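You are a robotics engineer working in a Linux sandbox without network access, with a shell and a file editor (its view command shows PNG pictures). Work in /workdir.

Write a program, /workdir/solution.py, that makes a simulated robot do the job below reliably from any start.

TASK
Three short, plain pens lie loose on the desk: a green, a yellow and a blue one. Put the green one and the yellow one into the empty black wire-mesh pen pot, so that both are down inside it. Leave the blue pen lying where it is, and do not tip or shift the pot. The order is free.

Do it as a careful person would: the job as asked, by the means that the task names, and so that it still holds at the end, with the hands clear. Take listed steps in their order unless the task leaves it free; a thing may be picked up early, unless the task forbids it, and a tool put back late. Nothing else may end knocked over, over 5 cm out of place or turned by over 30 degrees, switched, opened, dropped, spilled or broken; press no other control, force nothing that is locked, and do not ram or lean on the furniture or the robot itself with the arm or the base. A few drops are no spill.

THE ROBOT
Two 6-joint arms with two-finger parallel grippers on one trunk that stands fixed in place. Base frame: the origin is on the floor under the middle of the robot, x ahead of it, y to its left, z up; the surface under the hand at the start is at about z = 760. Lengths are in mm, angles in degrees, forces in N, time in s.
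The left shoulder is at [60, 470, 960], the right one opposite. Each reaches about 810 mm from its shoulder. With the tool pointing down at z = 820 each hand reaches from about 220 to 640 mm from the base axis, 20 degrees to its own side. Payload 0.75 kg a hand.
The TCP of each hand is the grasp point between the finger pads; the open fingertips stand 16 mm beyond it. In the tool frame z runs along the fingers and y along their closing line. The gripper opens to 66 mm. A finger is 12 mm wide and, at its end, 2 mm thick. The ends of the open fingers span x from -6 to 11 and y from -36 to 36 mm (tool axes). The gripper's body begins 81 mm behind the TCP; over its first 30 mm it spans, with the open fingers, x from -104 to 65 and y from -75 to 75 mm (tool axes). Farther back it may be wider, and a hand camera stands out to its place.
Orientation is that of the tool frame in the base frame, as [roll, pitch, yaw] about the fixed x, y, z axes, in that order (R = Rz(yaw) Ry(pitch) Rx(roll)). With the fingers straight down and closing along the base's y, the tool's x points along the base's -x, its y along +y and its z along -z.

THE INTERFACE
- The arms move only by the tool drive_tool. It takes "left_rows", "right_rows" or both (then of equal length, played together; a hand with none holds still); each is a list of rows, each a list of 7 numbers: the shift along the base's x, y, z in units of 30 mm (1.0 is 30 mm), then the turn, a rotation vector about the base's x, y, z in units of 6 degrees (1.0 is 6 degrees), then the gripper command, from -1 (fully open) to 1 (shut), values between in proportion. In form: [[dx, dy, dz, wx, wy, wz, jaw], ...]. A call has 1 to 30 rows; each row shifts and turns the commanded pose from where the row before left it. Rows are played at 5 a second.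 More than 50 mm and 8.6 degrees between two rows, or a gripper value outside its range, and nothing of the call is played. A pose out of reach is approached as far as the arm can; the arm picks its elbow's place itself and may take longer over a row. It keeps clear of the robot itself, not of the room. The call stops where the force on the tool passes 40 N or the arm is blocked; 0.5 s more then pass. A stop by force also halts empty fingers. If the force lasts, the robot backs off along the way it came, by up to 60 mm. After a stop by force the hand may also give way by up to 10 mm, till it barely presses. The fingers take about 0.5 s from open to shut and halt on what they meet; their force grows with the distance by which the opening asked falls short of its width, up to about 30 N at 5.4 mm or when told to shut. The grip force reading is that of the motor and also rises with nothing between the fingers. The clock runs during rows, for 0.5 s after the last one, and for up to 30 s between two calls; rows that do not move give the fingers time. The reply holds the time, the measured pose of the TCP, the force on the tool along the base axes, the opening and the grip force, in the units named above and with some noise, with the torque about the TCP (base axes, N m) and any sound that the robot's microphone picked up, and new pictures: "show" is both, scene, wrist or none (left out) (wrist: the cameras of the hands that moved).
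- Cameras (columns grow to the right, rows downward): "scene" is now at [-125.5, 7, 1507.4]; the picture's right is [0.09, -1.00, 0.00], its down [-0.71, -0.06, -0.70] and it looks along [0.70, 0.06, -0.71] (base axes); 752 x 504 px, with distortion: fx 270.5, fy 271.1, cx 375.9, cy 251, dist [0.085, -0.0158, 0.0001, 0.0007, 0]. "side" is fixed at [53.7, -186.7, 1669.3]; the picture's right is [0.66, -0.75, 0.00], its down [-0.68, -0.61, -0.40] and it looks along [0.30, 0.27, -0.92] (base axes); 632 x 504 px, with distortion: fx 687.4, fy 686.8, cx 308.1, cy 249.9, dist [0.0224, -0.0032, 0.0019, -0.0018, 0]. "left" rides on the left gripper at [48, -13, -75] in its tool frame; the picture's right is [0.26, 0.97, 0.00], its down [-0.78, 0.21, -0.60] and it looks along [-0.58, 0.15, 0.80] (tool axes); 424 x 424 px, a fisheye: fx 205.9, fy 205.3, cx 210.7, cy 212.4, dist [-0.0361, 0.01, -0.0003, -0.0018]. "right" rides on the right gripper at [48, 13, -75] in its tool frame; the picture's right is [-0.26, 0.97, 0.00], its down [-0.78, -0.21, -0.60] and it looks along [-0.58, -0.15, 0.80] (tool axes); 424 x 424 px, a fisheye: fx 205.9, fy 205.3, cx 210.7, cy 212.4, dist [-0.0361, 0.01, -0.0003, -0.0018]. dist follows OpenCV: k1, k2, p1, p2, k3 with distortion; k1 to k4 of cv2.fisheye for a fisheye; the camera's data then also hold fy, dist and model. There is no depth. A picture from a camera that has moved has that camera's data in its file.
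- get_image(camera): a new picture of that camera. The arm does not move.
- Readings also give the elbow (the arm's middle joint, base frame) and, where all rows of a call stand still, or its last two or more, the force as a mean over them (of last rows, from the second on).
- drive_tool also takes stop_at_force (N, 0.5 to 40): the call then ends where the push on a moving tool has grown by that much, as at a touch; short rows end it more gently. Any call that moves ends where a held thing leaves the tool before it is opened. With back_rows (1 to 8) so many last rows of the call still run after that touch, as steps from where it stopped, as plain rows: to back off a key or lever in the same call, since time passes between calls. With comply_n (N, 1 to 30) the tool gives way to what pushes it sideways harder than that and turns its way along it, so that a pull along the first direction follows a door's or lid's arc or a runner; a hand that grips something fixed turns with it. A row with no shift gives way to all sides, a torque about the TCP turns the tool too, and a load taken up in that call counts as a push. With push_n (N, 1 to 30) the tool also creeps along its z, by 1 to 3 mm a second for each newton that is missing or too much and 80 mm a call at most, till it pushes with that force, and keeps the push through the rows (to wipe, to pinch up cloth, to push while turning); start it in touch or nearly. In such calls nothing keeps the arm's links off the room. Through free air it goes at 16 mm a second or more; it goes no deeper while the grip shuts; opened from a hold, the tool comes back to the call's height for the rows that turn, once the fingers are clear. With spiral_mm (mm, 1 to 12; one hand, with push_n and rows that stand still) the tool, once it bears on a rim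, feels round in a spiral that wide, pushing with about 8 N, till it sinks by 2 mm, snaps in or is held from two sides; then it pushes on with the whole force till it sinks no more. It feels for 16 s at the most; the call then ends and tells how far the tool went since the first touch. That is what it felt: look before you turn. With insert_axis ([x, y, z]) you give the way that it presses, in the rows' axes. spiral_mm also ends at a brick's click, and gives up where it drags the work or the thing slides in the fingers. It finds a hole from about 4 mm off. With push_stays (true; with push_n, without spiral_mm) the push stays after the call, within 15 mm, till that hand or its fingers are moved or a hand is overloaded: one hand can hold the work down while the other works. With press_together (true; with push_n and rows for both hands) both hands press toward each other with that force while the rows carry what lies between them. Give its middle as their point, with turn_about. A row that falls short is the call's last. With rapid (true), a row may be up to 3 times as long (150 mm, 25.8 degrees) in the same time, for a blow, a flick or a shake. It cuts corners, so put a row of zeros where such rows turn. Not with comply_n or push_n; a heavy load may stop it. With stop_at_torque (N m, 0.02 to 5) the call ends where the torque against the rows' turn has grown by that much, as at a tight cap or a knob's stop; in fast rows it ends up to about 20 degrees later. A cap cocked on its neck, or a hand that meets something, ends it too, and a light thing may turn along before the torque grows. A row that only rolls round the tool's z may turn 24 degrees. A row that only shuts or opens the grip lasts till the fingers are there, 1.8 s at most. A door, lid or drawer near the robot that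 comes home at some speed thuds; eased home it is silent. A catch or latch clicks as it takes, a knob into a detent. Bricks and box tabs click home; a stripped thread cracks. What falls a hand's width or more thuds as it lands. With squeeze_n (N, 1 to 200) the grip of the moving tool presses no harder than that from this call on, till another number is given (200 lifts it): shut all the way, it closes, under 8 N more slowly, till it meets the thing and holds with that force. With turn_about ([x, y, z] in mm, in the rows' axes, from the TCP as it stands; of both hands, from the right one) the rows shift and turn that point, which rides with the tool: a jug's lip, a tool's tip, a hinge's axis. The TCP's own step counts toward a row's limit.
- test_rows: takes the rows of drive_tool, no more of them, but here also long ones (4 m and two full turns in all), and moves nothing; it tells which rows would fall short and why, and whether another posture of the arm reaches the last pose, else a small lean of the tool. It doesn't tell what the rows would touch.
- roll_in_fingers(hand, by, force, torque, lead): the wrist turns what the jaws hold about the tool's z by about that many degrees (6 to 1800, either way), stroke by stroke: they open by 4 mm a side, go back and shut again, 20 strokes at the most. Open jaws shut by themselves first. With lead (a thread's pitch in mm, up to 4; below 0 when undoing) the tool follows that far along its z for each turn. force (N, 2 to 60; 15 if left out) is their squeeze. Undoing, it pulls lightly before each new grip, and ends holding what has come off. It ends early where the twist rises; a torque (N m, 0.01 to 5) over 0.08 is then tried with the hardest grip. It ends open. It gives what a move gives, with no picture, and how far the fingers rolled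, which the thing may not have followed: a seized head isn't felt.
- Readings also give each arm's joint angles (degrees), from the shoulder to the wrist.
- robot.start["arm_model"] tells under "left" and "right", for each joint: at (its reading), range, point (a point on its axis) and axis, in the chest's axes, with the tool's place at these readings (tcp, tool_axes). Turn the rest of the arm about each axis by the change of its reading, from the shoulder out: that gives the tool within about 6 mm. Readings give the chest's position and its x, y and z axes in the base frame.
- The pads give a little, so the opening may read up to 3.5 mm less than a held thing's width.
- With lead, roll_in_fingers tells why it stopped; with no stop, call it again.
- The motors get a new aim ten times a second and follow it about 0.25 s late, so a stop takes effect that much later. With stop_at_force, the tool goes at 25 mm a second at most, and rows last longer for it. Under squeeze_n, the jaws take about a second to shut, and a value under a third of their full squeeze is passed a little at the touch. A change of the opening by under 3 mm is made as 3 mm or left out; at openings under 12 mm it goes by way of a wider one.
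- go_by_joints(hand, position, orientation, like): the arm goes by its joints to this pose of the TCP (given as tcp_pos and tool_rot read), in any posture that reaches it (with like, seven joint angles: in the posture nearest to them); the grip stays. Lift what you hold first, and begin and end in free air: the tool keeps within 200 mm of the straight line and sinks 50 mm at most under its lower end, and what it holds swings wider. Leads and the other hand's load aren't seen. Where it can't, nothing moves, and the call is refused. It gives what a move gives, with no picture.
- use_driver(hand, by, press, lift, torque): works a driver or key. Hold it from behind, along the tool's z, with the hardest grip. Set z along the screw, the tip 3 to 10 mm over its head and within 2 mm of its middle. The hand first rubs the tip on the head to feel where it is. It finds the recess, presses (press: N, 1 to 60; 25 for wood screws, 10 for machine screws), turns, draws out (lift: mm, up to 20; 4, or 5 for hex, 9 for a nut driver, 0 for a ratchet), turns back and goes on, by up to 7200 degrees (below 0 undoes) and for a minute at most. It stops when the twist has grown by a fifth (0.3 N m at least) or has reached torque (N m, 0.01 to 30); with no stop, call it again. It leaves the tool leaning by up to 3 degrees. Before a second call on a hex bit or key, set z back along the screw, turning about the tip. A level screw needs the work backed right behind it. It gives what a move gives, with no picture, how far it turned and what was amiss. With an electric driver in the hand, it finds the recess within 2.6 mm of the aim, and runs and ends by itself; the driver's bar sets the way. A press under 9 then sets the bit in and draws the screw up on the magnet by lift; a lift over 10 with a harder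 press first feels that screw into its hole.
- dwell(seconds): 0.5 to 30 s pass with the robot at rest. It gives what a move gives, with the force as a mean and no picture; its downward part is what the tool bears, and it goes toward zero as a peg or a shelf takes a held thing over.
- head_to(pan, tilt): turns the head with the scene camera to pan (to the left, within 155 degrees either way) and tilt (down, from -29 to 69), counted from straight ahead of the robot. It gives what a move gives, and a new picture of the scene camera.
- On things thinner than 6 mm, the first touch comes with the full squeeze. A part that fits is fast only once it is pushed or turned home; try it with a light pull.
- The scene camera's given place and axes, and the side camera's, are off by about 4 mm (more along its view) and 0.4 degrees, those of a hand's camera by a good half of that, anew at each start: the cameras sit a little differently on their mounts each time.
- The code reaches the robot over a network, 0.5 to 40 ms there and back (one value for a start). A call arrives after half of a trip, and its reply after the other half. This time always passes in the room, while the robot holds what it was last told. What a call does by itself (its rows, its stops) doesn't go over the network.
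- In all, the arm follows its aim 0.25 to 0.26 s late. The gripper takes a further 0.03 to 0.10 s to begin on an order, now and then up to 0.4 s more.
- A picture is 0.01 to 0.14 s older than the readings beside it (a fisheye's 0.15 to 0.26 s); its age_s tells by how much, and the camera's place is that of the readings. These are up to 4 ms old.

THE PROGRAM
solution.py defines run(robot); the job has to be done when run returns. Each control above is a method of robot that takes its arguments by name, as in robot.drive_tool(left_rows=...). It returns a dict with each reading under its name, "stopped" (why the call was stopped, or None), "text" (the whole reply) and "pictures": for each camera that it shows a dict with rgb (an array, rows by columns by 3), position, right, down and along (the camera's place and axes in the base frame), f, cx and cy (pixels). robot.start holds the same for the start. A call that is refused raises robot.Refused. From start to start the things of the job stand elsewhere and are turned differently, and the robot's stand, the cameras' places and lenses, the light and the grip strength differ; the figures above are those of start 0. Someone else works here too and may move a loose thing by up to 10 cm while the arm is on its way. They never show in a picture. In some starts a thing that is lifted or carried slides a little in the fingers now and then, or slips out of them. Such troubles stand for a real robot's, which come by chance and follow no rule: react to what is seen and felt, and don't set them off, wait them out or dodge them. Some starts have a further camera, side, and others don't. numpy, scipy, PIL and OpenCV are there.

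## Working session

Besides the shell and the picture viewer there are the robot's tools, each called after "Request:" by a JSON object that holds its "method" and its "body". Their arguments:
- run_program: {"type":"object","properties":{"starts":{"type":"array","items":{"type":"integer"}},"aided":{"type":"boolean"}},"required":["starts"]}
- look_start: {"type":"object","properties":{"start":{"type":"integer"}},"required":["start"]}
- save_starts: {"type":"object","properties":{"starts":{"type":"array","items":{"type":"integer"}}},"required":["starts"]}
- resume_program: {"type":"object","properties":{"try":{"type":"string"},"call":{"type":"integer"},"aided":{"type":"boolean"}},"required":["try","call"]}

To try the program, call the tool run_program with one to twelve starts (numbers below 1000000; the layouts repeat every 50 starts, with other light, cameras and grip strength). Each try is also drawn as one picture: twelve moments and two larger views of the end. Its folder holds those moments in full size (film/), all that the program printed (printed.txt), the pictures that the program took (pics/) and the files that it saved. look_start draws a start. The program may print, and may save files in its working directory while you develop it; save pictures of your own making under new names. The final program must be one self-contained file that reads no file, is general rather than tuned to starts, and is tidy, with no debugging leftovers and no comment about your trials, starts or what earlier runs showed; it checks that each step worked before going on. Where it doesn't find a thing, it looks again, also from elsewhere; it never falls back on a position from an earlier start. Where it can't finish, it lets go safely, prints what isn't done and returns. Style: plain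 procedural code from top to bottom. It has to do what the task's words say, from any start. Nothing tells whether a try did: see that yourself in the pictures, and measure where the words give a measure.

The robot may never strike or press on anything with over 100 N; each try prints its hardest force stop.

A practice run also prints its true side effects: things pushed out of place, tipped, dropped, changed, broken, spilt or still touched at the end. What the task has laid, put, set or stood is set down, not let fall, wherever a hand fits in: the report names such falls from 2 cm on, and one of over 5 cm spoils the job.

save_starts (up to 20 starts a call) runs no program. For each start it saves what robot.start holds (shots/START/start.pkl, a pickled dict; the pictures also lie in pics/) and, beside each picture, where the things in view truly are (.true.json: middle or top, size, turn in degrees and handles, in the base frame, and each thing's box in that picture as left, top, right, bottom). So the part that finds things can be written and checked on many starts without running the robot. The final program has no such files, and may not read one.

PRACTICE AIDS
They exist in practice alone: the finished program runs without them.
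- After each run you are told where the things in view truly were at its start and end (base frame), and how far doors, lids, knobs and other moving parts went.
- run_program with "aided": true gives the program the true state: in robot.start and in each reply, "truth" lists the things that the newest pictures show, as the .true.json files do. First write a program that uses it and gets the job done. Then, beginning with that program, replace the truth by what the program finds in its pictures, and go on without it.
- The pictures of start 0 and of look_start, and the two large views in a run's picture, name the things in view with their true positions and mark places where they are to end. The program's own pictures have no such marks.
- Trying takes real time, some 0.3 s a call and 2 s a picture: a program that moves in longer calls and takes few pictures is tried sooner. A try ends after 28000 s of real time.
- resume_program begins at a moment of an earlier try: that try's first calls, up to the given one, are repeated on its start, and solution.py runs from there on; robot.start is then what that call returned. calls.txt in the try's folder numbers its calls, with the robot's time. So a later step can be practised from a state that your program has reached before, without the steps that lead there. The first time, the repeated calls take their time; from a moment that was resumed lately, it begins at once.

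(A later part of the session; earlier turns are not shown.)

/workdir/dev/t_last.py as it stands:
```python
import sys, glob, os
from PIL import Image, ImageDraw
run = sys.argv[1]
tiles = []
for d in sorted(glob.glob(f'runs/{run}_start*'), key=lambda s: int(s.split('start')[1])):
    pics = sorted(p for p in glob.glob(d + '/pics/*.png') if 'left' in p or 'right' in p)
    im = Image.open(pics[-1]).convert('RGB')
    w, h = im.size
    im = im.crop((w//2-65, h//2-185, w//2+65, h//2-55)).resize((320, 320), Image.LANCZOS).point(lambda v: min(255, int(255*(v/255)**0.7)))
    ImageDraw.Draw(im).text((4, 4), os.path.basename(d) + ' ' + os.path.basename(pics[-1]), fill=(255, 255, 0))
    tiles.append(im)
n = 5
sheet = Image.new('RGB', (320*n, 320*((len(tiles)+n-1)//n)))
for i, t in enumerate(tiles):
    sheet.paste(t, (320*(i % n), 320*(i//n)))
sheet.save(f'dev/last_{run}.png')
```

Request:
{"method": "run_program", "body": {"starts": [2002,2005,2013,2017,2024,2025,2026,2039,2041,2045]}}

```text
start 2002: the program ran to its end; ended at 334 s after 171 calls; force stops 0; side effects: none; picture: runs/050_start2002/film.png
truly, at the start (base frame, mm): green mini pen middle [450.0, -120.0, 763.0], turned -70.0 degrees; pen pot middle [387.0, 57.0, 809.0], turned 92.0 degrees; yellow mini pen middle [450.0, 120.0, 763.0], turned -110.0 degrees; blue mini pen middle [450.0, 220.0, 763.0], turned -110.0 degrees; paste brush middle [373.0, 400.0, 765.0], turned -90.0 degrees; floral pocket mirror middle [591.0, -145.0, 765.0], turned -130.0 degrees; cream note card middle [590.0, 190.0, 761.0], turned -90.0 degrees; lemon print bag clip lever middle [627.0, -268.0, 781.0], turned to -0.0 degrees (shut 0.0, open 20.0); order pad middle [635.0, 40.0, 764.0], turned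 -86.0 degrees; ink pad lid middle [584.0, 380.0, 775.0], turned to -0.0 degrees (shut 0.0, open 178.0); ink pad middle [584.0, 380.0, 767.0], turned -90.0 degrees; paper flower middle [640.0, 285.0, 760.0], turned -80.0 degrees; yellow flower magnet middle [686.0, -226.0, 783.0], turned -90.0 degrees
truly, at the end (base frame, mm): green mini pen middle [387.0, 56.0, 783.0], turned 121.0 degrees; pen pot middle [387.0, 57.0, 809.0], turned 92.0 degrees; yellow mini pen middle [381.0, 53.0, 787.0], turned -5.0 degrees; paste brush middle [373.0, 400.0, 765.0], turned -90.0 degrees; blue mini pen middle [450.0, 220.0, 763.0], turned -110.0 degrees; ink pad lid middle [584.0, 380.0, 775.0], turned to -0.0 degrees (shut 0.0, open 178.0); ink pad middle [584.0, 380.0, 767.0], turned -90.0 degrees; lemon print bag clip lever middle [627.0, -268.0, 781.0], turned to -0.0 degrees (shut 0.0, open 20.0); grey floral bag clip lever middle [620.0, -232.0, 781.0], turned to -0.0 degrees (shut 0.0, open 20.0); cream note card middle [590.0, 190.0, 761.0], turned -90.0 degrees; rubber stamp middle [600.0, 490.0, 799.0], turned -90.0 degrees; floral pocket mirror middle [591.0, -145.0, 765.0], turned -130.0 degrees; lilac crystal pen middle [655.0, -352.0, 774.0], turned 85.0 degrees; paper flower middle [640.0, 285.0, 760.0], turned -80.0 degrees; white pencil middle [675.0, -363.0, 774.0], turned 83.0 degrees; teal highlighter middle [679.0, -320.0, 776.0], turned 82.0 degrees
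truly, parts that move: lemon print bag clip lever turns from 0 (shut) to 20 (open) degrees: -0 at the start, -0 to -0 on the way, -0 at the end; ink pad lid turns from 0 (shut) to 178 (open) degrees: -0 at the start, -0 to -0 on the way, -0 at the end; correction tape supply reel turns from 0 (shut) to 360 (open) degrees: -0 at the start, -0 to -0 on the way, -0 at the end; grey floral bag clip lever turns from 0 (shut) to 20 (open) degrees: -0 at the start, -0 to -0 on the way, -0 at the end; top left drawer cabinet drawer slides from 0 (shut) to 315 (open) mm: 0 at the start, 0 to 0 on the way, 0 at the end
Looking again: the left arm stopped: stopped in row 5 (left hand): the held thing left the tool; the commanded pose is now the measured one.
Done: the green and the yellow pen are in the pot.

start 2005: the program ran to its end; ended at 268 s after 136 calls; force stops 0; side effects: none; picture: runs/050_start2005/film.png
truly, at the start (base frame, mm): green mini pen middle [450.0, -70.0, 763.0], turned -70.0 degrees; pen pot middle [399.0, 99.0, 809.0], turned 75.0 degrees; yellow mini pen middle [450.0, 170.0, 763.0], turned -110.0 degrees; blue mini pen middle [450.0, 270.0, 763.0], turned -110.0 degrees; paste brush middle [373.0, 450.0, 765.0], turned -90.0 degrees; cream note card middle [590.0, 240.0, 761.0], turned -90.0 degrees; ink pad lid middle [584.0, 430.0, 775.0], turned to -0.0 degrees (shut 0.0, open 178.0); ink pad middle [584.0, 430.0, 767.0], turned -90.0 degrees; paper flower middle [640.0, 335.0, 760.0], turned -80.0 degrees; floral pocket mirror middle [591.0, -95.0, 765.0], turned -130.0 degrees; green note card middle [690.0, 240.0, 761.0], turned -90.0 degrees; rubber stamp middle [600.0, 540.0, 799.0], turned -90.0 degrees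; grey floral bag clip lever middle [620.0, -182.0, 781.0], turned to -0.0 degrees (shut 0.0, open 20.0); grey floral bag clip middle [622.0, -180.0, 775.0], turned -55.0 degrees; lemon print bag clip lever middle [627.0, -218.0, 781.0], turned to -0.0 degrees (shut 0.0, open 20.0); order pad middle [635.0, 90.0, 764.0], turned -86.0 degrees
truly, at the end (base frame, mm): green mini pen middle [410.0, 121.0, 803.0], turned 172.0 degrees; pen pot middle [399.0, 99.0, 809.0], turned 75.0 degrees; yellow mini pen middle [399.0, 100.0, 783.0], turned -23.0 degrees; paste brush middle [373.0, 450.0, 765.0], turned -90.0 degrees; blue mini pen middle [450.0, 270.0, 763.0], turned -110.0 degrees; ink pad lid middle [584.0, 430.0, 775.0], turned to -0.0 degrees (shut 0.0, open 178.0); ink pad middle [584.0, 430.0, 767.0], turned -90.0 degrees; cream note card middle [590.0, 240.0, 761.0], turned -90.0 degrees; long marker cap middle [621.0, -318.0, 775.0], turned 83.0 degrees; paper flower middle [640.0, 335.0, 760.0], turned -80.0 degrees; lemon print bag clip lever middle [627.0, -218.0, 781.0], turned to -0.0 degrees (shut 0.0, open 20.0); lemon print bag clip middle [630.0, -217.0, 775.0], turned -69.0 degrees; rubber stamp middle [600.0, 540.0, 799.0], turned -90.0 degrees; grey floral bag clip lever middle [620.0, -182.0, 781.0], turned to -0.0 degrees (shut 0.0, open 20.0); grey floral bag clip middle [622.0, -180.0, 775.0], turned -55.0 degrees; lilac crystal pen middle [655.0, -302.0, 774.0], turned 85.0 degrees
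truly, parts that move: ink pad lid turns from 0 (shut) to 178 (open) degrees: -0 at the start, -0 to -0 on the way, -0 at the end; grey floral bag clip lever turns from 0 (shut) to 20 (open) degrees: -0 at the start, -0 to -0 on the way, -0 at the end; lemon print bag clip lever turns from 0 (shut) to 20 (open) degrees: -0 at the start, -0 to -0 on the way, -0 at the end; top left drawer cabinet drawer slides from 0 (shut) to 315 (open) mm: 0 at the start, 0 to 0 on the way, 0 at the end; second left drawer cabinet drawer slides from 0 (shut) to 315 (open) mm: 0 at the start, 0 to 0 on the way, 0 at the end
Done: the green and the yellow pen are in the pot.

start 2013: the program ran to its end; ended at 261 s after 133 calls; force stops 0; side effects: none; picture: runs/050_start2013/film.png
truly, at the start (base frame, mm): green mini pen middle [400.0, -170.0, 763.0], turned -70.0 degrees; pen pot middle [320.0, -90.0, 809.0], turned 48.0 degrees; yellow mini pen middle [400.0, 70.0, 763.0], turned -110.0 degrees; blue mini pen middle [400.0, 170.0, 763.0], turned -110.0 degrees; cream note card middle [540.0, 140.0, 761.0], turned -90.0 degrees; paste brush middle [323.0, 350.0, 765.0], turned -90.0 degrees; order pad middle [585.0, -10.0, 764.0], turned -86.0 degrees; floral pocket mirror middle [541.0, -195.0, 765.0], turned -130.0 degrees
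truly, at the end (base frame, mm): green mini pen middle [313.0, -87.0, 785.0], turned 138.0 degrees; pen pot middle [320.0, -90.0, 809.0], turned 48.0 degrees; yellow mini pen middle [321.0, -89.0, 784.0], turned 31.0 degrees; paste brush middle [323.0, 350.0, 765.0], turned -90.0 degrees; blue mini pen middle [400.0, 170.0, 763.0], turned -110.0 degrees; ink pad lid middle [534.0, 330.0, 775.0], turned to -0.0 degrees (shut 0.0, open 178.0); ink pad middle [534.0, 330.0, 767.0], turned -90.0 degrees; grey floral bag clip lever middle [570.0, -282.0, 781.0], turned to -0.0 degrees (shut 0.0, open 20.0); rubber stamp middle [550.0, 440.0, 799.0], turned -90.0 degrees; lemon print bag clip lever middle [577.0, -318.0, 781.0], turned to -0.0 degrees (shut 0.0, open 20.0); lemon print bag clip middle [580.0, -317.0, 775.0], turned -69.0 degrees; long marker cap middle [571.0, -418.0, 775.0], turned 83.0 degrees; floral pocket mirror middle [541.0, -195.0, 765.0], turned -130.0 degrees; lilac crystal pen middle [605.0, -402.0, 774.0], turned 85.0 degrees; paper flower middle [590.0, 235.0, 760.0], turned -80.0 degrees; teal highlighter middle [629.0, -370.0, 776.0], turned 82.0 degrees
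truly, parts that move: ink pad lid turns from 0 (shut) to 178 (open) degrees: -0 at the start, -0 to -0 on the way, -0 at the end; lemon print bag clip lever turns from 0 (shut) to 20 (open) degrees: -0 at the start, -0 to -0 on the way, -0 at the end; grey floral bag clip lever turns from 0 (shut) to 20 (open) degrees: -0 at the start, -0 to -0 on the way, -0 at the end; correction tape supply reel turns from 0 (shut) to 360 (open) degrees: -0 at the start, -0 to -0 on the way, -0 at the end
Done: the green and the yellow pen are in the pot.

start 2017: the program ran to its end; ended at 260 s after 135 calls; force stops 0; side effects: none; picture: runs/050_start2017/film.png
truly, at the start (base frame, mm): green mini pen middle [450.0, -70.0, 763.0], turned -70.0 degrees; pen pot middle [387.0, 5.0, 809.0], turned 21.0 degrees; yellow mini pen middle [450.0, 170.0, 763.0], turned -110.0 degrees; blue mini pen middle [450.0, 270.0, 763.0], turned -110.0 degrees; floral pocket mirror middle [591.0, -95.0, 765.0], turned -130.0 degrees
truly, at the end (base frame, mm): green mini pen middle [381.0, 8.0, 786.0], turned 91.0 degrees; pen pot middle [387.0, 5.0, 809.0], turned 21.0 degrees; yellow mini pen middle [389.0, 7.0, 785.0], turned 25.0 degrees; paste brush middle [373.0, 450.0, 765.0], turned -90.0 degrees; blue mini pen middle [450.0, 270.0, 763.0], turned -110.0 degrees; ink pad lid middle [584.0, 430.0, 775.0], turned to -0.0 degrees (shut 0.0, open 178.0); ink pad middle [584.0, 430.0, 767.0], turned -90.0 degrees; cream note card middle [590.0, 240.0, 761.0], turned -90.0 degrees; long marker cap middle [621.0, -318.0, 775.0], turned 83.0 degrees; lemon print bag clip lever middle [627.0, -218.0, 781.0], turned to -0.0 degrees (shut 0.0, open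 20.0); paper flower middle [640.0, 335.0, 760.0], turned -80.0 degrees; lemon print bag clip middle [630.0, -217.0, 775.0], turned -69.0 degrees; grey floral bag clip lever middle [620.0, -182.0, 781.0], turned to -0.0 degrees (shut 0.0, open 20.0); grey floral bag clip middle [622.0, -180.0, 775.0], turned -55.0 degrees; rubber stamp middle [600.0, 540.0, 799.0], turned -90.0 degrees; lilac crystal pen middle [655.0, -302.0, 774.0], turned 85.0 degrees
truly, parts that move: ink pad lid turns from 0 (shut) to 178 (open) degrees: -0 at the start, -0 to -0 on the way, -0 at the end; lemon print bag clip lever turns from 0 (shut) to 20 (open) degrees: -0 at the start, -0 to -0 on the way, -0 at the end; grey floral bag clip lever turns from 0 (shut) to 20 (open) degrees: -0 at the start, -0 to -0 on the way, -0 at the end; correction tape supply reel turns from 0 (shut) to 360 (open) degrees: -0 at the start, -0 to -0 on the way, -0 at the end; top left drawer cabinet drawer slides from 0 (shut) to 315 (open) mm: 0 at the start, 0 to 0 on the way, 0 at the end
Done: the green and the yellow pen are in the pot.

start 2024: the program ran to its end; ended at 260 s after 137 calls; force stops 0; side effects: none; picture: runs/050_start2024/film.png
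truly, at the start (base frame, mm): green mini pen middle [450.0, -170.0, 763.0], turned -70.0 degrees; pen pot middle [353.0, -76.0, 809.0], turned -37.0 degrees; yellow mini pen middle [450.0, 70.0, 763.0], turned -110.0 degrees; blue mini pen middle [450.0, 170.0, 763.0], turned -110.0 degrees; paste brush middle [373.0, 350.0, 765.0], turned -90.0 degrees; floral pocket mirror middle [591.0, -195.0, 765.0], turned -130.0 degrees
truly, at the end (base frame, mm): green mini pen middle [346.0, -73.0, 786.0], turned 120.0 degrees; pen pot middle [353.0, -76.0, 809.0], turned -37.0 degrees; yellow mini pen middle [353.0, -76.0, 783.0], turned -156.0 degrees; paste brush middle [373.0, 350.0, 765.0], turned -90.0 degrees; blue mini pen middle [450.0, 170.0, 763.0], turned -110.0 degrees; ink pad lid middle [584.0, 330.0, 775.0], turned to -0.0 degrees (shut 0.0, open 178.0); ink pad middle [584.0, 330.0, 767.0], turned -90.0 degrees; rubber stamp middle [600.0, 440.0, 799.0], turned -90.0 degrees; lemon print bag clip lever middle [627.0, -318.0, 781.0], turned to -0.0 degrees (shut 0.0, open 20.0); floral pocket mirror middle [591.0, -195.0, 765.0], turned -130.0 degrees; long marker cap middle [621.0, -418.0, 775.0], turned 83.0 degrees; cream note card middle [590.0, 140.0, 761.0], turned -90.0 degrees; paper flower middle [640.0, 235.0, 760.0], turned -80.0 degrees; lilac crystal pen middle [655.0, -402.0, 774.0], turned 85.0 degrees; teal highlighter middle [679.0, -370.0, 776.0], turned 82.0 degrees; floral click pen middle [666.0, -356.0, 774.0], turned 85.0 degrees
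truly, parts that move: ink pad lid turns from 0 (shut) to 178 (open) degrees: -0 at the start, -0 to -0 on the way, -0 at the end; lemon print bag clip lever turns from 0 (shut) to 20 (open) degrees: -0 at the start, -0 to -0 on the way, -0 at the end; correction tape supply reel turns from 0 (shut) to 360 (open) degrees: -0 at the start, -0 to -0 on the way, -0 at the end; grey floral bag clip lever turns from 0 (shut) to 20 (open) degrees: -0 at the start, -0 to -0 on the way, -0 at the end; top left drawer cabinet drawer slides from 0 (shut) to 315 (open) mm: 0 at the start, 0 to 0 on the way, 0 at the end
Done: the green and the yellow pen are in the pot.

start 2025: the program ran to its end; ended at 269 s after 134 calls; force stops 0; side effects: none; picture: runs/050_start2025/film.png
truly, at the start (base frame, mm): green mini pen middle [400.0, -120.0, 763.0], turned -70.0 degrees; pen pot middle [356.0, 54.0, 809.0], turned -172.0 degrees; yellow mini pen middle [400.0, 120.0, 763.0], turned -110.0 degrees; blue mini pen middle [400.0, 220.0, 763.0], turned -110.0 degrees; floral pocket mirror middle [541.0, -145.0, 765.0], turned -130.0 degrees; cream note card middle [540.0, 190.0, 761.0], turned -90.0 degrees; paste brush middle [323.0, 400.0, 765.0], turned -90.0 degrees; lemon print bag clip lever middle [577.0, -268.0, 781.0], turned to -0.0 degrees (shut 0.0, open 20.0); ink pad lid middle [534.0, 380.0, 775.0], turned to -0.0 degrees (shut 0.0, open 178.0); order pad middle [585.0, 40.0, 764.0], turned -86.0 degrees; paper flower middle [590.0, 285.0, 760.0], turned -80.0 degrees; ink pad middle [534.0, 380.0, 767.0], turned -90.0 degrees; pink flower magnet middle [638.0, -202.0, 783.0], turned -90.0 degrees; yellow flower magnet middle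 [636.0, -226.0, 783.0], turned -90.0 degrees; green note card middle [640.0, 190.0, 761.0], turned -90.0 degrees; mint sticky note pad middle [654.0, -217.0, 774.0], turned -85.0 degrees
truly, at the end (base frame, mm): green mini pen middle [356.0, 53.0, 783.0], turned 153.0 degrees; pen pot middle [356.0, 54.0, 809.0], turned -172.0 degrees; yellow mini pen middle [350.0, 47.0, 786.0], turned 178.0 degrees; paste brush middle [323.0, 400.0, 765.0], turned -90.0 degrees; blue mini pen middle [400.0, 220.0, 763.0], turned -110.0 degrees; ink pad lid middle [534.0, 380.0, 775.0], turned to -0.0 degrees (shut 0.0, open 178.0); ink pad middle [534.0, 380.0, 767.0], turned -90.0 degrees; long marker cap middle [571.0, -368.0, 775.0], turned 83.0 degrees; rubber stamp middle [550.0, 490.0, 799.0], turned -90.0 degrees; lemon print bag clip lever middle [577.0, -268.0, 781.0], turned to -0.0 degrees (shut 0.0, open 20.0); grey floral bag clip lever middle [570.0, -232.0, 781.0], turned to -0.0 degrees (shut 0.0, open 20.0); cream note card middle [540.0, 190.0, 761.0], turned -90.0 degrees; paper flower middle [590.0, 285.0, 760.0], turned -80.0 degrees; lilac crystal pen middle [605.0, -352.0, 774.0], turned 85.0 degrees; floral pocket mirror middle [541.0, -145.0, 765.0], turned -130.0 degrees; teal highlighter middle [629.0, -320.0, 776.0], turned 82.0 degrees
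truly, parts that move: lemon print bag clip lever turns from 0 (shut) to 20 (open) degrees: -0 at the start, -0 to -0 on the way, -0 at the end; ink pad lid turns from 0 (shut) to 178 (open) degrees: -0 at the start, -0 to -0 on the way, -0 at the end; grey floral bag clip lever turns from 0 (shut) to 20 (open) degrees: -0 at the start, -0 to -0 on the way, -0 at the end; correction tape supply reel turns from 0 (shut) to 360 (open) degrees: -0 at the start, -0 to -0 on the way, -0 at the end; top left drawer cabinet drawer slides from 0 (shut) to 315 (open) mm: 0 at the start, 0 to 0 on the way, 0 at the end
Done: the green and the yellow pen are in the pot.

start 2026: the program ran to its end; ended at 261 s after 138 calls; force stops 0; side effects: none; picture: runs/050_start2026/film.png
truly, at the start (base frame, mm): green mini pen middle [450.0, -70.0, 763.0], turned -70.0 degrees; pen pot middle [489.0, 79.0, 809.0], turned -44.0 degrees; yellow mini pen middle [450.0, 170.0, 763.0], turned -110.0 degrees; blue mini pen middle [450.0, 270.0, 763.0], turned -110.0 degrees; paste brush middle [373.0, 450.0, 765.0], turned -90.0 degrees; cream note card middle [590.0, 240.0, 761.0], turned -90.0 degrees; floral pocket mirror middle [591.0, -95.0, 765.0], turned -130.0 degrees; ink pad lid middle [584.0, 430.0, 775.0], turned to -0.0 degrees (shut 0.0, open 178.0); ink pad middle [584.0, 430.0, 767.0], turned -90.0 degrees; paper flower middle [640.0, 335.0, 760.0], turned -80.0 degrees; order pad middle [635.0, 90.0, 764.0], turned -86.0 degrees
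truly, at the end (base frame, mm): green mini pen middle [484.0, 71.0, 787.0], turned 86.0 degrees; pen pot middle [489.0, 79.0, 809.0], turned -44.0 degrees; yellow mini pen middle [489.0, 79.0, 783.0], turned 25.0 degrees; paste brush middle [373.0, 450.0, 765.0], turned -90.0 degrees; blue mini pen middle [450.0, 270.0, 763.0], turned -110.0 degrees; ink pad lid middle [584.0, 430.0, 775.0], turned to -0.0 degrees (shut 0.0, open 178.0); ink pad middle [584.0, 430.0, 767.0], turned -90.0 degrees; cream note card middle [590.0, 240.0, 761.0], turned -90.0 degrees; long marker cap middle [621.0, -318.0, 775.0], turned 83.0 degrees; paper flower middle [640.0, 335.0, 760.0], turned -80.0 degrees; lemon print bag clip lever middle [627.0, -218.0, 781.0], turned to -0.0 degrees (shut 0.0, open 20.0); grey floral bag clip lever middle [620.0, -182.0, 781.0], turned to -0.0 degrees (shut 0.0, open 20.0); rubber stamp middle [600.0, 540.0, 799.0], turned -90.0 degrees; lilac crystal pen middle [655.0, -302.0, 774.0], turned 85.0 degrees; white pencil middle [675.0, -313.0, 774.0], turned 83.0 degrees; teal highlighter middle [679.0, -271.0, 776.0], turned 82.0 degrees
truly, parts that move: ink pad lid turns from 0 (shut) to 178 (open) degrees: -0 at the start, -0 to -0 on the way, -0 at the end; lemon print bag clip lever turns from 0 (shut) to 20 (open) degrees: -0 at the start, -0 to -0 on the way, -0 at the end; grey floral bag clip lever turns from 0 (shut) to 20 (open) degrees: -0 at the start, -0 to -0 on the way, -0 at the end; correction tape supply reel turns from 0 (shut) to 360 (open) degrees: -0 at the start, -0 to -0 on the way, -0 at the end; top left drawer cabinet drawer slides from 0 (shut) to 315 (open) mm: 0 at the start, 0 to 0 on the way, 0 at the end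; blue pocket notebook cover turns from 0 (shut) to 175 (open) degrees: -0 at the start, -0 to -0 on the way, -0 at the end
Done: the green and the yellow pen are in the pot.

start 2039: the program ran to its end; ended at 256 s after 136 calls; force stops 0; side effects: none; picture: runs/050_start2039/film.png
truly, at the start (base frame, mm): green mini pen middle [450.0, -170.0, 763.0], turned -70.0 degrees; pen pot middle [366.0, -94.0, 809.0], turned -19.0 degrees; yellow mini pen middle [450.0, 70.0, 763.0], turned -110.0 degrees; blue mini pen middle [450.0, 170.0, 763.0], turned -110.0 degrees; floral pocket mirror middle [591.0, -195.0, 765.0], turned -130.0 degrees; grey floral bag clip lever middle [620.0, -282.0, 781.0], turned to -0.0 degrees (shut 0.0, open 20.0); grey floral bag clip middle [622.0, -280.0, 775.0], turned -55.0 degrees; paste brush middle [373.0, 350.0, 765.0], turned -90.0 degrees; cream note card middle [590.0, 140.0, 761.0], turned -90.0 degrees; lemon print bag clip lever middle [627.0, -318.0, 781.0], turned to -0.0 degrees (shut 0.0, open 20.0); lemon print bag clip middle [630.0, -317.0, 775.0], turned -69.0 degrees; order pad middle [635.0, -10.0, 764.0], turned -86.0 degrees
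truly, at the end (base frame, mm): green mini pen middle [364.0, -98.0, 790.0], turned 14.0 degrees; pen pot middle [366.0, -94.0, 809.0], turned -19.0 degrees; yellow mini pen middle [364.0, -94.0, 784.0], turned 6.0 degrees; paste brush middle [373.0, 350.0, 765.0], turned -90.0 degrees; blue mini pen middle [450.0, 170.0, 763.0], turned -110.0 degrees; ink pad lid middle [584.0, 330.0, 775.0], turned to -0.0 degrees (shut 0.0, open 178.0); ink pad middle [584.0, 330.0, 767.0], turned -90.0 degrees; rubber stamp middle [600.0, 440.0, 799.0], turned -90.0 degrees; grey floral bag clip lever middle [620.0, -282.0, 781.0], turned to -0.0 degrees (shut 0.0, open 20.0); lemon print bag clip lever middle [627.0, -318.0, 781.0], turned to -0.0 degrees (shut 0.0, open 20.0); grey floral bag clip middle [622.0, -280.0, 775.0], turned -55.0 degrees; lemon print bag clip middle [630.0, -317.0, 775.0], turned -69.0 degrees; long marker cap middle [621.0, -418.0, 775.0], turned 83.0 degrees; floral pocket mirror middle [591.0, -195.0, 765.0], turned -130.0 degrees; cream note card middle [590.0, 140.0, 761.0], turned -90.0 degrees; paper flower middle [640.0, 235.0, 760.0], turned -80.0 degrees
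truly, parts that move: grey floral bag clip lever turns from 0 (shut) to 20 (open) degrees: -0 at the start, -0 to -0 on the way, -0 at the end; lemon print bag clip lever turns from 0 (shut) to 20 (open) degrees: -0 at the start, -0 to -0 on the way, -0 at the end; ink pad lid turns from 0 (shut) to 178 (open) degrees: -0 at the start, -0 to -0 on the way, -0 at the end; correction tape supply reel turns from 0 (shut) to 360 (open) degrees: -0 at the start, -0 to -0 on the way, -0 at the end; top left drawer cabinet drawer slides from 0 (shut) to 315 (open) mm: 0 at the start, 0 to 0 on the way, 0 at the end
Done: the green and the yellow pen are in the pot.

start 2041: the program ran to its end; ended at 262 s after 140 calls; force stops 0; side effects: none; picture: runs/050_start2041/film.png
truly, at the start (base frame, mm): green mini pen middle [450.0, -120.0, 763.0], turned -70.0 degrees; pen pot middle [385.0, -42.0, 809.0], turned 50.0 degrees; yellow mini pen middle [450.0, 120.0, 763.0], turned -110.0 degrees; blue mini pen middle [450.0, 220.0, 763.0], turned -110.0 degrees; floral pocket mirror middle [591.0, -145.0, 765.0], turned -130.0 degrees; grey floral bag clip lever middle [620.0, -232.0, 781.0], turned to -0.0 degrees (shut 0.0, open 20.0); grey floral bag clip middle [622.0, -230.0, 775.0], turned -55.0 degrees; lemon print bag clip lever middle [627.0, -268.0, 781.0], turned to -0.0 degrees (shut 0.0, open 20.0); lemon print bag clip middle [630.0, -267.0, 775.0], turned -69.0 degrees
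truly, at the end (base frame, mm): green mini pen middle [380.0, -39.0, 786.0], turned 125.0 degrees; pen pot middle [385.0, -42.0, 809.0], turned 50.0 degrees; yellow mini pen middle [386.0, -41.0, 784.0], turned 20.0 degrees; paste brush middle [373.0, 400.0, 765.0], turned -90.0 degrees; blue mini pen middle [450.0, 220.0, 763.0], turned -110.0 degrees; ink pad lid middle [584.0, 380.0, 775.0], turned to -0.0 degrees (shut 0.0, open 178.0); ink pad middle [584.0, 380.0, 767.0], turned -90.0 degrees; rubber stamp middle [600.0, 490.0, 799.0], turned -90.0 degrees; long marker cap middle [621.0, -368.0, 775.0], turned 83.0 degrees; cream note card middle [590.0, 190.0, 761.0], turned -90.0 degrees; lemon print bag clip lever middle [627.0, -268.0, 781.0], turned to -0.0 degrees (shut 0.0, open 20.0); grey floral bag clip lever middle [620.0, -232.0, 781.0], turned to -0.0 degrees (shut 0.0, open 20.0); lemon print bag clip middle [630.0, -267.0, 775.0], turned -69.0 degrees; grey floral bag clip middle [622.0, -230.0, 775.0], turned -55.0 degrees; paper flower middle [640.0, 285.0, 760.0], turned -80.0 degrees; floral pocket mirror middle [591.0, -145.0, 765.0], turned -130.0 degrees
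truly, parts that move: grey floral bag clip lever turns from 0 (shut) to 20 (open) degrees: -0 at the start, -0 to -0 on the way, -0 at the end; lemon print bag clip lever turns from 0 (shut) to 20 (open) degrees: -0 at the start, -0 to -0 on the way, -0 at the end; ink pad lid turns from 0 (shut) to 178 (open) degrees: -0 at the start, -0 to -0 on the way, -0 at the end; correction tape supply reel turns from 0 (shut) to 360 (open) degrees: -0 at the start, -0 to -0 on the way, -0 at the end; top left drawer cabinet drawer slides from 0 (shut) to 315 (open) mm: 0 at the start, 0 to 0 on the way, 0 at the end
Done: the green and the yellow pen are in the pot.

start 2045: the program ran to its end; ended at 196 s after 104 calls; force stops 0; side effects: none; picture: runs/050_start2045/film.png
truly, at the start (base frame, mm): green mini pen middle [400.0, -170.0, 763.0], turned -70.0 degrees; pen pot middle [338.0, -81.0, 809.0], turned -106.0 degrees; yellow mini pen middle [400.0, 70.0, 763.0], turned -110.0 degrees; blue mini pen middle [400.0, 170.0, 763.0], turned -110.0 degrees; cream note card middle [540.0, 140.0, 761.0], turned -90.0 degrees; paste brush middle [323.0, 350.0, 765.0], turned -90.0 degrees; order pad middle [585.0, -10.0, 764.0], turned -86.0 degrees; ink pad lid middle [534.0, 330.0, 775.0], turned to -0.0 degrees (shut 0.0, open 178.0); paper flower middle [590.0, 235.0, 760.0], turned -80.0 degrees; ink pad middle [534.0, 330.0, 767.0], turned -90.0 degrees; floral pocket mirror middle [541.0, -195.0, 765.0], turned -130.0 degrees; green note card middle [640.0, 140.0, 761.0], turned -90.0 degrees; lemon print bag clip lever middle [577.0, -318.0, 781.0], turned to -0.0 degrees (shut 0.0, open 20.0)
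truly, at the end (base frame, mm): green mini pen middle [336.0, -80.0, 785.0], turned 137.0 degrees; pen pot middle [338.0, -81.0, 809.0], turned -106.0 degrees; yellow mini pen middle [329.0, -86.0, 787.0], turned 15.0 degrees; paste brush middle [323.0, 350.0, 765.0], turned -90.0 degrees; blue mini pen middle [400.0, 170.0, 763.0], turned -110.0 degrees; ink pad lid middle [534.0, 330.0, 775.0], turned to -0.0 degrees (shut 0.0, open 178.0); ink pad middle [534.0, 330.0, 767.0], turned -90.0 degrees; rubber stamp middle [550.0, 440.0, 799.0], turned -90.0 degrees; lemon print bag clip lever middle [577.0, -318.0, 781.0], turned to -0.0 degrees (shut 0.0, open 20.0); long marker cap middle [571.0, -418.0, 775.0], turned 83.0 degrees; floral pocket mirror middle [541.0, -195.0, 765.0], turned -130.0 degrees; lilac crystal pen middle [605.0, -402.0, 774.0], turned 85.0 degrees; teal highlighter middle [629.0, -370.0, 776.0], turned 82.0 degrees; floral click pen middle [616.0, -356.0, 774.0], turned 85.0 degrees; paper flower middle [590.0, 235.0, 760.0], turned -80.0 degrees; cream note card middle [540.0, 140.0, 761.0], turned -90.0 degrees
truly, parts that move: ink pad lid turns from 0 (shut) to 178 (open) degrees: -0 at the start, -0 to -0 on the way, -0 at the end; lemon print bag clip lever turns from 0 (shut) to 20 (open) degrees: -0 at the start, -0 to -0 on the way, -0 at the end; grey floral bag clip lever turns from 0 (shut) to 20 (open) degrees: -0 at the start, -0 to -0 on the way, -0 at the end; correction tape supply reel turns from 0 (shut) to 360 (open) degrees: -0 at the start, -0 to -0 on the way, -0 at the end
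Done: the green and the yellow pen are in the pot.
```

```bash
cd /workdir && python3 dev/t_last.py 050 && python3 -c "
from PIL import Image; print(Image.open('/workdir/dev/last_050.png').size)"
```

```text
(1600, 640)
```

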